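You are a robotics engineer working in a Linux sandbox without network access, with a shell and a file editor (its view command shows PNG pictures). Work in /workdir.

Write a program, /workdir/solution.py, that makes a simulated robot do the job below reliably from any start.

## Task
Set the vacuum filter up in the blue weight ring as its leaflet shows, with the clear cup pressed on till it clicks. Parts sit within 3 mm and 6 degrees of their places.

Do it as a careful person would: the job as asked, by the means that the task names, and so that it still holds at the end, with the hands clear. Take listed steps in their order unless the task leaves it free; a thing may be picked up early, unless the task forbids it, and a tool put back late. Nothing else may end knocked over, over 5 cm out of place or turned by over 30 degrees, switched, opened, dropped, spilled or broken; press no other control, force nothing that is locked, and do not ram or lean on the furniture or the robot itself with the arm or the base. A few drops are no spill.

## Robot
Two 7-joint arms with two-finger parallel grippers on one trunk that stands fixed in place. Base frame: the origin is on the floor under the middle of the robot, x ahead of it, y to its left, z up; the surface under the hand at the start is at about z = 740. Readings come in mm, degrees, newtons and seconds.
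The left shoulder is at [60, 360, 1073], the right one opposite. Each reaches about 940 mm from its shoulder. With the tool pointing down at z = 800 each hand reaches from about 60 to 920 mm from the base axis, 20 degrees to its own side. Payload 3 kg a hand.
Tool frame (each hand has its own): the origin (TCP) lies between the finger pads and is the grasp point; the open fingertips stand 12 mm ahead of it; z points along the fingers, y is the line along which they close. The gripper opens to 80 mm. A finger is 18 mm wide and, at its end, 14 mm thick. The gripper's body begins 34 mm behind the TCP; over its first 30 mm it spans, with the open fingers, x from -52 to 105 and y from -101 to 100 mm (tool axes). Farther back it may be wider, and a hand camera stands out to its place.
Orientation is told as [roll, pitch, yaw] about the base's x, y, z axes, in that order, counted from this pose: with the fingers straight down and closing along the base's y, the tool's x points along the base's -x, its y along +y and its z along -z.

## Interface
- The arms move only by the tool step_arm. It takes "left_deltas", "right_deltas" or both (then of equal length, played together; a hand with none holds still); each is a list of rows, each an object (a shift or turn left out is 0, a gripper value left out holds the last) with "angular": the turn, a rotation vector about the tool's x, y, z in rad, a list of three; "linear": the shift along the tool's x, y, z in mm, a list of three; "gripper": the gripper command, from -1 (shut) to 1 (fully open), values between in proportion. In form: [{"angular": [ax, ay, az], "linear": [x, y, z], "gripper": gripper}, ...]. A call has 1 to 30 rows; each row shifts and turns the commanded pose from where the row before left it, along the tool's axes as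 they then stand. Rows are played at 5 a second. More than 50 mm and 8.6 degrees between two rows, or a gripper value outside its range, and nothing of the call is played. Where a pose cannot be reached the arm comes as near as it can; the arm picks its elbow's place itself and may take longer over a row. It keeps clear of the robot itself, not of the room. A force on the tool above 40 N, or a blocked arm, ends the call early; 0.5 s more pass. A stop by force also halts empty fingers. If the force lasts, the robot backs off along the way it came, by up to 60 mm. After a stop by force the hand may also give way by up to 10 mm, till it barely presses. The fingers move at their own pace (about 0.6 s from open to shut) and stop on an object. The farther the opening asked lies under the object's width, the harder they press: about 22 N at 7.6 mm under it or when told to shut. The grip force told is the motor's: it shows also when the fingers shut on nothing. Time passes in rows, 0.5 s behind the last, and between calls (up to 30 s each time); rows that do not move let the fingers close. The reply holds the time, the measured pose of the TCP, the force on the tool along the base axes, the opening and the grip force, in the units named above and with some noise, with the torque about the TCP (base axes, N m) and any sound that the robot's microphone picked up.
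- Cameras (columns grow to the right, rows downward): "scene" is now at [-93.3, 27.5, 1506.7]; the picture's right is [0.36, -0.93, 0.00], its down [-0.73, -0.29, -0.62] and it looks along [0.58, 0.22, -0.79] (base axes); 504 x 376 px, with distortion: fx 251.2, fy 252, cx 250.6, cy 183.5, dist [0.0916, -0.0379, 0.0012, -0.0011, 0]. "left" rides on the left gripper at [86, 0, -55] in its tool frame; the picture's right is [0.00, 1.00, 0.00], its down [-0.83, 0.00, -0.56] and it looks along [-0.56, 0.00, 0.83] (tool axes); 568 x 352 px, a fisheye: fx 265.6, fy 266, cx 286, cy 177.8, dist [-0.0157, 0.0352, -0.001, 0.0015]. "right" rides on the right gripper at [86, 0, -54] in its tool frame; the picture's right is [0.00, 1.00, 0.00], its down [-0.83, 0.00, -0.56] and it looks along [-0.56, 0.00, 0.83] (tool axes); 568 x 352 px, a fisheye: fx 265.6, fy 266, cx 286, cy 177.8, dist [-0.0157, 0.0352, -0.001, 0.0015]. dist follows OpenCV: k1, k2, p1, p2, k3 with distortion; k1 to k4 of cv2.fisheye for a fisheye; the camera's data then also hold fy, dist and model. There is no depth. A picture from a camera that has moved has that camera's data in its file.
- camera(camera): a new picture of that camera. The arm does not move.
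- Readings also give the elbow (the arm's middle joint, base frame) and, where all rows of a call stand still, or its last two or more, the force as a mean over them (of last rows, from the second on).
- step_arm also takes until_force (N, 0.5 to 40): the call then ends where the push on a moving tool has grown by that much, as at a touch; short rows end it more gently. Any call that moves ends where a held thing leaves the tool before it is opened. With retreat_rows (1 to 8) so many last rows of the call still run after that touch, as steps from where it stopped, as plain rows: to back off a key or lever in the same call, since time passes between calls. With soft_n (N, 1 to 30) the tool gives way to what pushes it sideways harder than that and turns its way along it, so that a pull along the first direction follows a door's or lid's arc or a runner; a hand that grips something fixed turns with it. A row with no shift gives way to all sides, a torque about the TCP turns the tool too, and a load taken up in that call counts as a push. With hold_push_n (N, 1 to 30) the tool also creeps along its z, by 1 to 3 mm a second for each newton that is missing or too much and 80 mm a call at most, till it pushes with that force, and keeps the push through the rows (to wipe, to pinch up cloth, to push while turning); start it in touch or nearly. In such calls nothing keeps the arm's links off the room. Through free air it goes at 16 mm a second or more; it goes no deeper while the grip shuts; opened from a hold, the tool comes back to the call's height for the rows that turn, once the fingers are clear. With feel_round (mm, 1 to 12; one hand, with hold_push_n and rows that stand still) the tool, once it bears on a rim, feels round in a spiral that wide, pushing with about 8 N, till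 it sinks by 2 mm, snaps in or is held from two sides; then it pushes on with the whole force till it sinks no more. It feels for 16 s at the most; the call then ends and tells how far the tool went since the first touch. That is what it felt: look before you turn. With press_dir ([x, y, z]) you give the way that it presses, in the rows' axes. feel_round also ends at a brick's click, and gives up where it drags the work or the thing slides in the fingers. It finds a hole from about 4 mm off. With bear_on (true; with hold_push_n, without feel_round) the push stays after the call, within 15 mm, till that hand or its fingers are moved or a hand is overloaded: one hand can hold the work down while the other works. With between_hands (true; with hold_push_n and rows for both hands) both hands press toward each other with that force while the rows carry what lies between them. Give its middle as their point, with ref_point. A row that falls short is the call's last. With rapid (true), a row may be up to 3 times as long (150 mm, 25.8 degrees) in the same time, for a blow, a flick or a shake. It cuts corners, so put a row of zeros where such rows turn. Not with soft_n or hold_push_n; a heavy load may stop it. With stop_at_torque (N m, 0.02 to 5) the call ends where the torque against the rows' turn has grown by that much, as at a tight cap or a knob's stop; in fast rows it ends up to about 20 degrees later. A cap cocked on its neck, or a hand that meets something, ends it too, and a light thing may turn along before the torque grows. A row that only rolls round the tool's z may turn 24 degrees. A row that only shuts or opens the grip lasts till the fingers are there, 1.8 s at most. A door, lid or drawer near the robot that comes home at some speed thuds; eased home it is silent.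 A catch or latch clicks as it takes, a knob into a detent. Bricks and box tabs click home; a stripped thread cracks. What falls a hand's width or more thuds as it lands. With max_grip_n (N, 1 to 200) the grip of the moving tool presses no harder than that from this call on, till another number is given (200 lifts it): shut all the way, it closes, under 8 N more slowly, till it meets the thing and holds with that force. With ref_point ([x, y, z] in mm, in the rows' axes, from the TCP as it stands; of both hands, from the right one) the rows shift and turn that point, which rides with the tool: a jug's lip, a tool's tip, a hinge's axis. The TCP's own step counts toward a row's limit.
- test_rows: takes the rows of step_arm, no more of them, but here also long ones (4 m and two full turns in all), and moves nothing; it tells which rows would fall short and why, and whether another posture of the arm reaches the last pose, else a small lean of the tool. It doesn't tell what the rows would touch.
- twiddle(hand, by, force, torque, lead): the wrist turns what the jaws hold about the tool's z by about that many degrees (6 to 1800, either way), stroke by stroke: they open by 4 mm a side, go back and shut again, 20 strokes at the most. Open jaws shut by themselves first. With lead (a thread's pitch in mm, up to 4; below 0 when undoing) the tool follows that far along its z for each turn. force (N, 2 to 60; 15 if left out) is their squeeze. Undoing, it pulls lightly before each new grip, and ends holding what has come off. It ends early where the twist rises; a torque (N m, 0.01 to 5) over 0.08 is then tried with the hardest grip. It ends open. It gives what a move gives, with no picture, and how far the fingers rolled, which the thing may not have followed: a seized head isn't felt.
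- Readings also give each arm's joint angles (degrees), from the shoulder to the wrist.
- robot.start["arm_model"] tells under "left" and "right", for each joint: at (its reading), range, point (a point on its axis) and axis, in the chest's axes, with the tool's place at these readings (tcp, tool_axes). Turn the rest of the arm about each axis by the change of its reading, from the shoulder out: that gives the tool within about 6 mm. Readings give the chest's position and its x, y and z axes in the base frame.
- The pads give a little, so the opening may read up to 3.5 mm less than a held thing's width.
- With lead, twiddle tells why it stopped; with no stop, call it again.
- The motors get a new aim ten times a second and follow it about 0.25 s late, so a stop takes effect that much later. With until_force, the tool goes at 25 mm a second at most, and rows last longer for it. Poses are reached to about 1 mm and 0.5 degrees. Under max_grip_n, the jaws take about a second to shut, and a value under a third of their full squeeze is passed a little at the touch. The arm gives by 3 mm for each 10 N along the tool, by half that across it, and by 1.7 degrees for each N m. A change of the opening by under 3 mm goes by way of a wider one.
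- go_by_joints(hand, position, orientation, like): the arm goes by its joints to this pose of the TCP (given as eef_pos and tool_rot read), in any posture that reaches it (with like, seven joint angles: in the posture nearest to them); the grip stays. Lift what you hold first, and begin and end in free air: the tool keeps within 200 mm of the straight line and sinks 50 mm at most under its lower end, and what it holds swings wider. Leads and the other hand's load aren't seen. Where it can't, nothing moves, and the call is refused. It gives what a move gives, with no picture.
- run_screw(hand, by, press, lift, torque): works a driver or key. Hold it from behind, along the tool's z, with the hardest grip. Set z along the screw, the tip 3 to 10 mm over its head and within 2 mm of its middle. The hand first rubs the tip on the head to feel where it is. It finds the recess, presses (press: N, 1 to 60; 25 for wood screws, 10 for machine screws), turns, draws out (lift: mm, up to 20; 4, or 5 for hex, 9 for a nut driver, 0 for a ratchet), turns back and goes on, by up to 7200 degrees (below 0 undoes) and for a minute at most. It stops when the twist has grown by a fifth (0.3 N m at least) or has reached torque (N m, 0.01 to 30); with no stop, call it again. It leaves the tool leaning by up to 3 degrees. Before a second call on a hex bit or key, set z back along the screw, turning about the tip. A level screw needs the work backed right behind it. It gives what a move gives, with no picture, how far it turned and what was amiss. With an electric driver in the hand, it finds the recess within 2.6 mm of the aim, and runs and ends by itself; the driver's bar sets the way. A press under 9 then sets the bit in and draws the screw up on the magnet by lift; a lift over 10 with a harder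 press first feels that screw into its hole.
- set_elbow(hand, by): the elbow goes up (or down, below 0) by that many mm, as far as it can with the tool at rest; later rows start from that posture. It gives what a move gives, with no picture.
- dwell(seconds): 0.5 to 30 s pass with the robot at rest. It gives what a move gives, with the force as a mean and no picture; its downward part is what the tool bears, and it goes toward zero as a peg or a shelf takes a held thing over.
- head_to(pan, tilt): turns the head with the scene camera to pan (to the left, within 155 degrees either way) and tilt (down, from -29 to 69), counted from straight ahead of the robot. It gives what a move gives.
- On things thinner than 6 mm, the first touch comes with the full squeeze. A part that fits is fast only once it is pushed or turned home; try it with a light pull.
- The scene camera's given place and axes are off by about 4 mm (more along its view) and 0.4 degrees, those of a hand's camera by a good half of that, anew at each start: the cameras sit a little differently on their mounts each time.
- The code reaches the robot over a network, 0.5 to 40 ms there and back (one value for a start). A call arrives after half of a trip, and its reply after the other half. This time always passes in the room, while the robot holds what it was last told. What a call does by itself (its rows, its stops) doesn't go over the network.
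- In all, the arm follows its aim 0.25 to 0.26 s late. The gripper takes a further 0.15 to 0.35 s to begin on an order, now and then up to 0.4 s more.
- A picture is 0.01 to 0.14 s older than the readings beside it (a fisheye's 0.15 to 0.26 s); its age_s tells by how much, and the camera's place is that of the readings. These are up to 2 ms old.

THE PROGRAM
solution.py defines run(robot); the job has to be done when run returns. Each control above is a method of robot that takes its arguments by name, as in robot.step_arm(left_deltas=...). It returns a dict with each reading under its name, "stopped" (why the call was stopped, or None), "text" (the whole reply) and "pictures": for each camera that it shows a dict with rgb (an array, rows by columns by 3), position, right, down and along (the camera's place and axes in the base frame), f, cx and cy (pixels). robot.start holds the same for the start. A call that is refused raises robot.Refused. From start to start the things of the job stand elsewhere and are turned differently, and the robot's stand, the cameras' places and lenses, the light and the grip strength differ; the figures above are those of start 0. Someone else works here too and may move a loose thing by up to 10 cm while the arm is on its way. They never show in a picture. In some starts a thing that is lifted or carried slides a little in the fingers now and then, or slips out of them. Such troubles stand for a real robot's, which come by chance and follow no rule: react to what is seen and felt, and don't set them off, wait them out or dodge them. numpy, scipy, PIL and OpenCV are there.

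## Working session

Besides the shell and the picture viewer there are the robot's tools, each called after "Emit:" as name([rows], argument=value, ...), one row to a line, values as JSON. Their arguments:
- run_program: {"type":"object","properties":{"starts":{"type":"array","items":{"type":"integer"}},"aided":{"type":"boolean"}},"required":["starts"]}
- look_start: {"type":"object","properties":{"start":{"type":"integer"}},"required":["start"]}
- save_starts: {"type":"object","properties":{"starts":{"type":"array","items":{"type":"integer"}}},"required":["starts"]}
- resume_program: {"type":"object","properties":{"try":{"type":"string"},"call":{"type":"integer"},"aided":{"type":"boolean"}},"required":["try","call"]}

Start 0 reads:
time_s: 0.0
left_eef_pos: [419.2, 433.4, 1046.5]
left_tool_rot: [0.0, 0.0, 0.0]
left_ft_force: [0.9, -0.1, -0.8]
left_wrist_torque: [0.02, -0.03, -0.03]
left_finger_gap: 80.0
left_grip_force: 0.1
left_joint angles: [-14.2, -30.8, 2.6, 152.7, 1.5, 58.1, -12.8]
left_elbow: [-27.2, 334.8, 1388.4]
right_eef_pos: [485.2, 3.1, 1063.5]
right_tool_rot: [0.0, 0.0, 0.0]
right_ft_force: [0.1, -0.5, 0.3]
right_wrist_torque: [0.0, -0.01, -0.02]
right_finger_gap: 80.1
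right_grip_force: 0.2
right_joint angles: [36.0, 2.4, 4.6, 116.8, -0.2, 60.9, 40.6]
right_elbow: [134.7, -295.7, 1384.6]
chest position: [0.0, 0.2, 1073.1]
chest axes: [[1.0, 0.0004, 0.0], [-0.0004, 1.0, 0.0], [0.0, 0.0, 1.0]]
head pan, tilt: [21.3, 51.9]
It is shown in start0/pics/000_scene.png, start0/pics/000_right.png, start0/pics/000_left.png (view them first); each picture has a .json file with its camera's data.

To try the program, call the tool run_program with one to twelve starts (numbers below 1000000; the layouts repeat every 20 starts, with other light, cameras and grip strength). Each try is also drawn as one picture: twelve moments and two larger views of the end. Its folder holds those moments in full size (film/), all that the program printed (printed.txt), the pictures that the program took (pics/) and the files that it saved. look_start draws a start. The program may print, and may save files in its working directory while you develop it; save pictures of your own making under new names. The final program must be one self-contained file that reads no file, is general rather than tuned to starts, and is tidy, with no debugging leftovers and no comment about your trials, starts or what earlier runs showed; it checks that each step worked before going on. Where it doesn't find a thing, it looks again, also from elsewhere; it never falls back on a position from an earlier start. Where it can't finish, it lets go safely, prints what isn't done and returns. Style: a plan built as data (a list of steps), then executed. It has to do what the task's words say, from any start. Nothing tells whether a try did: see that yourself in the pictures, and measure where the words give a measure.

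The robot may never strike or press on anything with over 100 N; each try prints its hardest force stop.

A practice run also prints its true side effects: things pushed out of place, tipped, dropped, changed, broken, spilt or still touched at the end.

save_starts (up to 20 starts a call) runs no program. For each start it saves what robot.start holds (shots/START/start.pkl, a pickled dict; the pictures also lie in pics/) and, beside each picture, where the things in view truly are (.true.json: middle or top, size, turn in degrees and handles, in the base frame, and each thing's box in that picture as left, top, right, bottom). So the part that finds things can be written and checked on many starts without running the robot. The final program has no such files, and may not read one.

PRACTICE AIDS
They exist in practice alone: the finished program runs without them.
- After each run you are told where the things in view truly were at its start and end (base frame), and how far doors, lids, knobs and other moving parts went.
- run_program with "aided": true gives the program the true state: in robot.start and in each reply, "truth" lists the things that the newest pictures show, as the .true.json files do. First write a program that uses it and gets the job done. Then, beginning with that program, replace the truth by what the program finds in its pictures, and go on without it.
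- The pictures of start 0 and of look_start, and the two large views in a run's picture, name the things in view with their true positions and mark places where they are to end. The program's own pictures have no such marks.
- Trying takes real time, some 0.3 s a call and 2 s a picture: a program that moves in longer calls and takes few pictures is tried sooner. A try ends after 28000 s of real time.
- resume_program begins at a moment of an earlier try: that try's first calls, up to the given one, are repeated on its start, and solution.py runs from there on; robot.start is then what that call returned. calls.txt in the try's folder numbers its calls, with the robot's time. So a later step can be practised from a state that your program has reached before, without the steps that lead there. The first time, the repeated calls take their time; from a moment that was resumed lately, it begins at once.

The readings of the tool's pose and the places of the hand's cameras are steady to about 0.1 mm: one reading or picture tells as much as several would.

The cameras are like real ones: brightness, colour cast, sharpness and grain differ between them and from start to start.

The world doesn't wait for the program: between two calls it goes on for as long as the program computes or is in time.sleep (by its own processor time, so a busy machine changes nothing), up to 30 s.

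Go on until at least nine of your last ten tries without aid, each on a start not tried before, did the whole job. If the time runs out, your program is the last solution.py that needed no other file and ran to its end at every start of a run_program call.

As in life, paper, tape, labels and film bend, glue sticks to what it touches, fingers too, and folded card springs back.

```bash
cd /workdir; ls -laR . | head -50; cat start0/pics/*.json; nproc; free -g
```

```text
.:
total 16
drwxr-xr-x  4 agent agent 4096 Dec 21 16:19 .
drwxr-xr-x 22 root  root  4096 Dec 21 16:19 ..
drwxr-xr-x  2 agent agent 4096 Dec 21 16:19 pics
drwxr-xr-x  3 agent agent 4096 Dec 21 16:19 start0

./pics:
total 8
drwxr-xr-x 2 agent agent 4096 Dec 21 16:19 .
drwxr-xr-x 4 agent agent 4096 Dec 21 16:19 ..

./start0:
total 12
drwxr-xr-x 3 agent agent 4096 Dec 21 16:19 .
drwxr-xr-x 4 agent agent 4096 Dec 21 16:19 ..
drwxr-xr-x 2 agent agent 4096 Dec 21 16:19 pics

./start0/pics:
total 840
drwxr-xr-x 2 agent agent   4096 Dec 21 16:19 .
drwxr-xr-x 3 agent agent   4096 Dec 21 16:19 ..
-rw-r--r-- 1 agent agent    270 Jan  1  1970 000_left.json
-rw-r--r-- 1 agent agent 268688 Jan  1  1970 000_left.png
-rw-r--r-- 1 agent agent    269 Jan  1  1970 000_right.json
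-rw-r--r-- 1 agent agent 298966 Jan  1  1970 000_right.png
-rw-r--r-- 1 agent agent    272 Jan  1  1970 000_scene.json
-rw-r--r-- 1 agent agent 268545 Jan  1  1970 000_scene.png
{"position": [334.1, 433.6, 1101.2], "right": [0.0001, 1.0, -0.0015], "down": [0.8279, 0.0008, 0.5609], "along": [0.5609, -0.0013, -0.8279], "f": 265.6, "cx": 286.0, "cy": 177.8, "fy": 266.0, "dist": [-0.0157, 0.0352, -0.001, 0.0015], "model": "fisheye", "age_s": 0.185}{"position": [398.9, 2.0, 1116.8], "right": [-0.0003, 1.0, -0.0016], "down": [0.8277, 0.0012, 0.5613], "along": [0.5613, -0.0011, -0.8277], "f": 265.6, "cx": 286.0, "cy": 177.8, "fy": 266.0, "dist": [-0.0157, 0.0352, -0.001, 0.0015], "model": "fisheye", "age_s": 0.236}{"position": [-93.3, 27.5, 1506.7], "right": [0.3635, -0.9316, 0.0], "down": [-0.7329, -0.286, -0.6173], "along": [0.5751, 0.2244, -0.7867], "f": 251.2, "cx": 250.6, "cy": 183.5, "fy": 252.0, "dist": [0.0916, -0.0379, 0.0012, -0.0011, 0], "model": "radial", "age_s": 0.05}2
               total        used        free      shared  buff/cache   available
Mem:               3           0           3           0           0           3
Swap:              0           0           0
```

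View /workdir/start0/pics/000_scene.png

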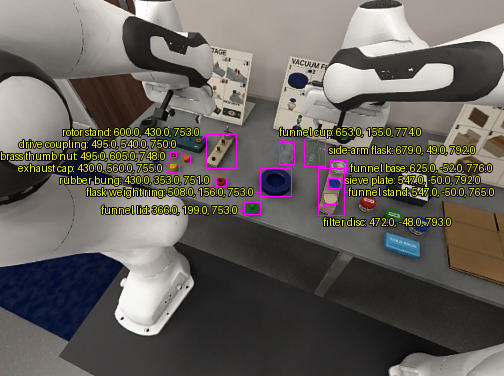

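View /workdir/start0/pics/000_right.png

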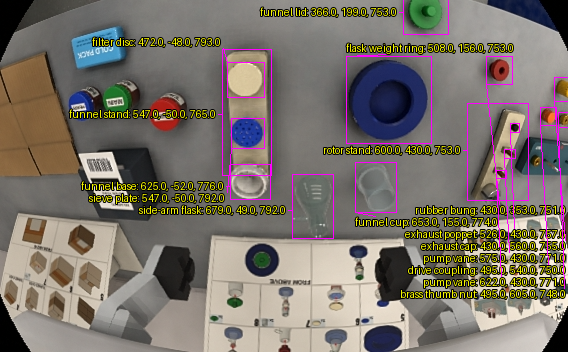

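View /workdir/start0/pics/000_left.png

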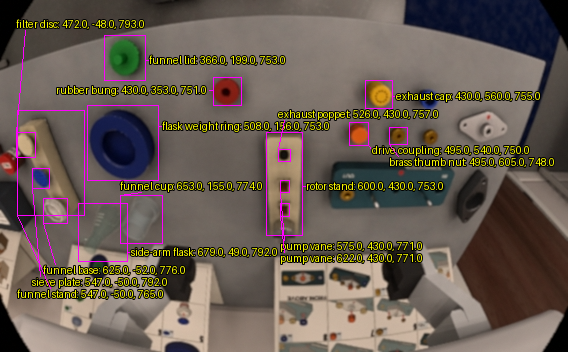

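Emit:
save_starts(starts=[0,1,2,3,4,5,6,7,8,9,10,11,12,13,14,15,16,17,18,19])

```text
shots/0: start.pkl, pics/000_scene.true.json, pics/000_right.true.json, pics/000_left.true.json
shots/1: start.pkl, pics/000_scene.true.json, pics/000_right.true.json, pics/000_left.true.json
shots/2: start.pkl, pics/000_scene.true.json, pics/000_right.true.json, pics/000_left.true.json
shots/3: start.pkl, pics/000_scene.true.json, pics/000_right.true.json, pics/000_left.true.json
shots/4: start.pkl, pics/000_scene.true.json, pics/000_right.true.json, pics/000_left.true.json
shots/5: start.pkl, pics/000_scene.true.json, pics/000_right.true.json, pics/000_left.true.json
shots/6: start.pkl, pics/000_scene.true.json, pics/000_right.true.json, pics/000_left.true.json
shots/7: start.pkl, pics/000_scene.true.json, pics/000_right.true.json, pics/000_left.true.json
shots/8: start.pkl, pics/000_scene.true.json, pics/000_right.true.json, pics/000_left.true.json
shots/9: start.pkl, pics/000_scene.true.json, pics/000_right.true.json, pics/000_left.true.json
shots/10: start.pkl, pics/000_scene.true.json, pics/000_right.true.json, pics/000_left.true.json
shots/11: start.pkl, pics/000_scene.true.json, pics/000_right.true.json, pics/000_left.true.json
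shots/12: start.pkl, pics/000_scene.true.json, pics/000_right.true.json, pics/000_left.true.json
shots/13: start.pkl, pics/000_scene.true.json, pics/000_right.true.json, pics/000_left.true.json
shots/14: start.pkl, pics/000_scene.true.json, pics/000_right.true.json, pics/000_left.true.json
shots/15: start.pkl, pics/000_scene.true.json, pics/000_right.true.json, pics/000_left.true.json
shots/16: start.pkl, pics/000_scene.true.json, pics/000_right.true.json, pics/000_left.true.json
shots/17: start.pkl, pics/000_scene.true.json, pics/000_right.true.json, pics/000_left.true.json
shots/18: start.pkl, pics/000_scene.true.json, pics/000_right.true.json, pics/000_left.true.json
shots/19: start.pkl, pics/000_scene.true.json, pics/000_right.true.json, pics/000_left.true.json
```

Emit:
look_start(start=1)

```text
time_s: 0.0
left_eef_pos: [563.8, 134.8, 992.9]
left_tool_rot: [0.0, 0.0, 0.0]
left_ft_force: [-0.3, 0.5, -0.2]
left_wrist_torque: [0.01, 0.01, 0.01]
left_finger_gap: 80.0
left_grip_force: 0.1
left_joint angles: [19.3, 5.9, 4.8, 123.4, -0.6, 50.7, 24.6]
left_elbow: [162.1, 316.8, 1378.4]
right_eef_pos: [497.5, -272.9, 1057.7]
right_tool_rot: [0.0, 0.0, 0.0]
right_ft_force: [0.8, 0.1, 0.3]
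right_wrist_torque: [0.02, -0.05, 0.02]
right_finger_gap: 79.7
right_grip_force: 0.0
right_joint angles: [6.1, -16.6, 5.0, 138.7, 1.7, 57.8, 9.9]
right_elbow: [48.2, -353.2, 1399.1]
chest position: [0.0, -0.0, 1073.1]
chest axes: [[1.0, 0.0004, 0.0], [-0.0004, 1.0, 0.0], [0.0, 0.0, 1.0]]
head pan, tilt: [16.4, 46.2]
pictures: runs/002_start1/pics/000_scene.png, runs/002_start1/pics/000_right.png, runs/002_start1/pics/000_left.png
```

```bash
cd /workdir; ls shots/0 shots/0/pics; cat shots/0/pics/000_scene.true.json; echo; python3 -c "
import pickle
d=pickle.load(open('shots/0/start.pkl','rb'))
for k,v in d.items():
    if k=='pictures':
        for c,p in v.items(): print(c,{a:(b if a!='rgb' else b.shape) for a,b in p.items()})
    else: print(repr(k),v)
"; python3 -c "import cv2,scipy,numpy,sys;print(cv2.__version__,scipy.__version__,numpy.__version__,sys.version)"; pip list 2>/dev/null
```

```text
shots/0:
pics
start.pkl

shots/0/pics:
000_left.json
000_left.png
000_left.true.json
000_right.json
000_right.png
000_right.true.json
000_scene.json
000_scene.png
000_scene.true.json
{"time_s": 0.0, "things": [{"name": "flask weight ring", "centre": [508.0, 156.0, 753.0], "size": [120.0, 120.0, 26.0], "yaw": -25.0, "tilt": 0, "foot_top_z": [740.0, 766.0], "box": [260, 168, 291, 196]}, {"name": "side-arm flask", "centre": [679.0, 49.0, 792.0], "size": [71.0, 66.0, 104.0], "yaw": -92.0, "tilt": 0, "foot_top_z": [740.0, 844.0], "box": [304, 139, 325, 166]}, {"name": "rubber bung", "centre": [430.0, 353.0, 751.0], "size": [36.0, 36.0, 23.0], "yaw": -78.0, "tilt": 0, "foot_top_z": [740.0, 763.0], "box": [216, 177, 226, 186]}, {"name": "funnel base", "centre": [625.0, -52.0, 776.0], "size": [59.0, 59.0, 60.0], "yaw": -91.0, "tilt": 0, "foot_top_z": [746.0, 806.0], "box": [330, 160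, 346, 173]}, {"name": "sieve plate", "centre": [547.0, -50.0, 792.0], "size": [44.0, 44.0, 4.0], "yaw": -91.0, "tilt": 0, "foot_top_z": [790.0, 794.0], "box": [328, 178, 341, 188]}, {"name": "filter disc", "centre": [472.0, -48.0, 793.0], "size": [44.0, 44.0, 6.0], "yaw": -91.0, "tilt": 0, "foot_top_z": [790.0, 796.0], "box": [323, 193, 337, 204]}, {"name": "funnel lid", "centre": [366.0, 199.0, 753.0], "size": [54.0, 54.0, 27.0], "yaw": 107.0, "tilt": 0, "foot_top_z": [740.0, 767.0], "box": [244, 202, 260, 214]}, {"name": "funnel cup", "centre": [653.0, 155.0, 774.0], "size": [60.0, 60.0, 68.0], "yaw": 59.0, "tilt": 0, "foot_top_z": [740.0, 808.0], "box": [279, 142, 294, 164]}, {"name": "exhaust poppet", "centre": [526.0, 430.0, 757.0], "size": [15.0, 15.0, 21.0], "yaw": -90.0, "tilt": 0, "foot_top_z": [747.0, 768.0]}, {"name": "funnel stand", "centre": [547.0, -50.0, 765.0], "size": [52.0, 210.0, 50.0], "yaw": -91.0, "tilt": 0, "foot_top_z": [740.0, 790.0], "box": [318, 168, 344, 215]}, {"name": "exhaust cap", "centre": [430.0, 560.0, 755.0], "size": [30.0, 30.0, 30.0], "yaw": -90.0, "tilt": 0, "foot_top_z": [740.0, 770.0], "box": [169, 163, 179, 172]}, {"name": "pump vane", "centre": [575.0, 430.0, 771.0], "size": [13.0, 5.0, 27.0], "yaw": -90.0, "tilt": 0, "foot_top_z": [758.0, 785.0]}, {"name": "drive coupling", "centre": [495.0, 540.0, 750.0], "size": [26.0, 26.0, 20.0], "yaw": -90.0, "tilt": 0, "foot_top_z": [740.0, 760.0], "box": [183, 155, 190, 163]}, {"name": "pump vane", "centre": [622.0, 430.0, 771.0], "size": [13.0, 5.0, 27.0], "yaw": -90.0, "tilt": 0, "foot_top_z": [758.0, 785.0]}, {"name": "rotor stand", "centre": [600.0, 430.0, 753.0], "size": [52.0, 200.0, 26.0], "yaw": -90.0, "tilt": 0, "foot_top_z": [740.0, 766.0], "box": [206, 134, 236, 168]}, {"name":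 "brass thumb nut", "centre": [495.0, 605.0, 748.0], "size": [24.0, 24.0, 16.0], "yaw": -90.0, "tilt": 0, "foot_top_z": [740.0, 756.0], "box": [170, 152, 176, 157]}]}
'stopped' None
'text' time_s: 0.0
left_eef_pos: [419.2, 433.4, 1046.5]
left_tool_rot: [0.0, 0.0, 0.0]
left_ft_force: [0.9, -0.1, -0.8]
left_wrist_torque: [0.02, -0.03, -0.03]
left_finger_gap: 80.0
left_grip_force: 0.1
left_joint angles: [-14.2, -30.8, 2.6, 152.7, 1.5, 58.1, -12.8]
left_elbow: [-27.2, 334.8, 1388.4]
right_eef_pos: [485.2, 3.1, 1063.5]
right_tool_rot: [0.0, 0.0, 0.0]
right_ft_force: [0.1, -0.5, 0.3]
right_wrist_torque: [0.0, -0.01, -0.02]
right_finger_gap: 80.1
right_grip_force: 0.2
right_joint angles: [36.0, 2.4, 4.6, 116.8, -0.2, 60.9, 40.6]
right_elbow: [134.7, -295.7, 1384.6]
chest position: [0.0, 0.2, 1073.1]
chest axes: [[1.0, 0.0004, 0.0], [-0.0004, 1.0, 0.0], [0.0, 0.0, 1.0]]
head pan, tilt: [21.3, 51.9]
'time_s' 0.0
'left_eef_pos' [419.2, 433.4, 1046.5]
'left_tool_rot' [0.0, 0.0, 0.0]
'left_ft_force' [0.9, -0.1, -0.8]
'left_wrist_torque' [0.02, -0.03, -0.03]
'left_finger_gap' 80.0
'left_grip_force' 0.1
'left_joint angles' [-14.2, -30.8, 2.6, 152.7, 1.5, 58.1, -12.8]
'left_elbow' [-27.2, 334.8, 1388.4]
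'right_eef_pos' [485.2, 3.1, 1063.5]
'right_tool_rot' [0.0, 0.0, 0.0]
'right_ft_force' [0.1, -0.5, 0.3]
'right_wrist_torque' [0.0, -0.01, -0.02]
'right_finger_gap' 80.1
'right_grip_force' 0.2
'right_joint angles' [36.0, 2.4, 4.6, 116.8, -0.2, 60.9, 40.6]
'right_elbow' [134.7, -295.7, 1384.6]
'chest position' [0.0, 0.2, 1073.1]
'chest axes' [[1.0, 0.0004, 0.0], [-0.0004, 1.0, 0.0], [0.0, 0.0, 1.0]]
'head pan, tilt' [21.3, 51.9]
scene {'position': array([ -93.3,   27.5, 1506.7]), 'right': array([ 0.3635, -0.9316,  0.    ]), 'down': array([-0.7329, -0.286 , -0.6173]), 'along': array([ 0.5751,  0.2244, -0.7867]), 'f': 251.2, 'cx': 250.6, 'cy': 183.5, 'fy': 252.0, 'dist': array([ 0.0916, -0.0379,  0.0012, -0.0011,  0.    ]), 'model': 'radial', 'age_s': 0.05, 'rgb': (376, 504, 3)}
right {'position': array([ 398.9,    2. , 1116.8]), 'right': array([-3.0e-04,  1.0e+00, -1.6e-03]), 'down': array([0.8277, 0.0012, 0.5613]), 'along': array([ 0.5613, -0.0011, -0.8277]), 'f': 265.6, 'cx': 286.0, 'cy': 177.8, 'fy': 266.0, 'dist': array([-0.0157,  0.0352, -0.001 ,  0.0015]), 'model': 'fisheye', 'age_s': 0.236, 'rgb': (352, 568, 3)}
left {'position': array([ 334.1,  433.6, 1101.2]), 'right': array([ 1.0e-04,  1.0e+00, -1.5e-03]), 'down': array([8.279e-01, 8.000e-04, 5.609e-01]), 'along': array([ 0.5609, -0.0013, -0.8279]), 'f': 265.6, 'cx': 286.0, 'cy': 177.8, 'fy': 266.0, 'dist': array([-0.0157,  0.0352, -0.001 ,  0.0015]), 'model': 'fisheye', 'age_s': 0.185, 'rgb': (352, 568, 3)}
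'arm_model' {'left': {'at': [-14.15, -30.82, 2.56, 152.71, 1.54, 58.1, -12.75], 'range': [[-164.0, 164.0], [-99.0, 99.0], [-164.0, 164.0], [6.0, 174.0], [-164.0, 164.0], [-33.0, 179.0], [-209.0, 119.0]], 'point': [[60.0, 360.0, 0.0], [60.0, 360.0, 0.0], [-97.0, 320.4, 271.4], [-27.5, 334.2, 313.6], [333.5, 413.7, 180.7], [333.5, 413.7, 180.7], [419.3, 433.1, 73.7]], 'axis': [[0.0, 0.0, -1.0], [-0.2445, 0.9697, 0.0], [0.4968, 0.1253, -0.8588], [-0.2071, 0.978, 0.0228], [-0.828, -0.1877, 0.5285], [-0.2211, 0.9753, 0.0], [0.0001, 0.0, 1.0]], 'slides': [False, False, False, False, False, False, False], 'tcp': [419.3, 433.1, -26.3], 'tool_axes': [[-1.0, -0.0003, 0.0001], [-0.0003, 1.0, 0.0], [-0.0001, 0.0, -1.0]]}, 'right': {'at': [35.96, 2.37, 4.59, 116.76, -0.22, 60.87, 40.63], 'range': [[-164.0, 164.0], [-99.0, 99.0], [-164.0, 164.0], [6.0, 174.0], [-164.0, 164.0], [-33.0, 179.0], [-209.0, 119.0]], 'point': [[60.0, -360.0, 0.0], [60.0, -360.0, 0.0], [70.6, -352.3, 315.7], [133.2, -298.7, 312.3], [418.4, -54.3, 197.5], [418.4, -54.3, 197.5], [485.2, 3.0, 90.5]], 'axis': [[0.0, 0.0, 1.0], [-0.5872, 0.8094, 0.0], [0.0335, 0.0243, 0.9991], [-0.65, 0.7599, 0.0033], [0.6627, 0.5691, -0.4868], [-0.6515, 0.7587, 0.0], [0.0001, 0.0, -1.0]], 'slides': [False, False, False, False, False, False, False], 'tcp': [485.2, 3.0, -9.5], 'tool_axes': [[-1.0, -0.0004, -0.0001], [-0.0004, 1.0, 0.0], [0.0001, 0.0, -1.0]]}}
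4.12.0 1.16.1 2.3.5 3.13.15 (main, Aug  5 2026, 12:25:43) [GCC 15.3.0]
```

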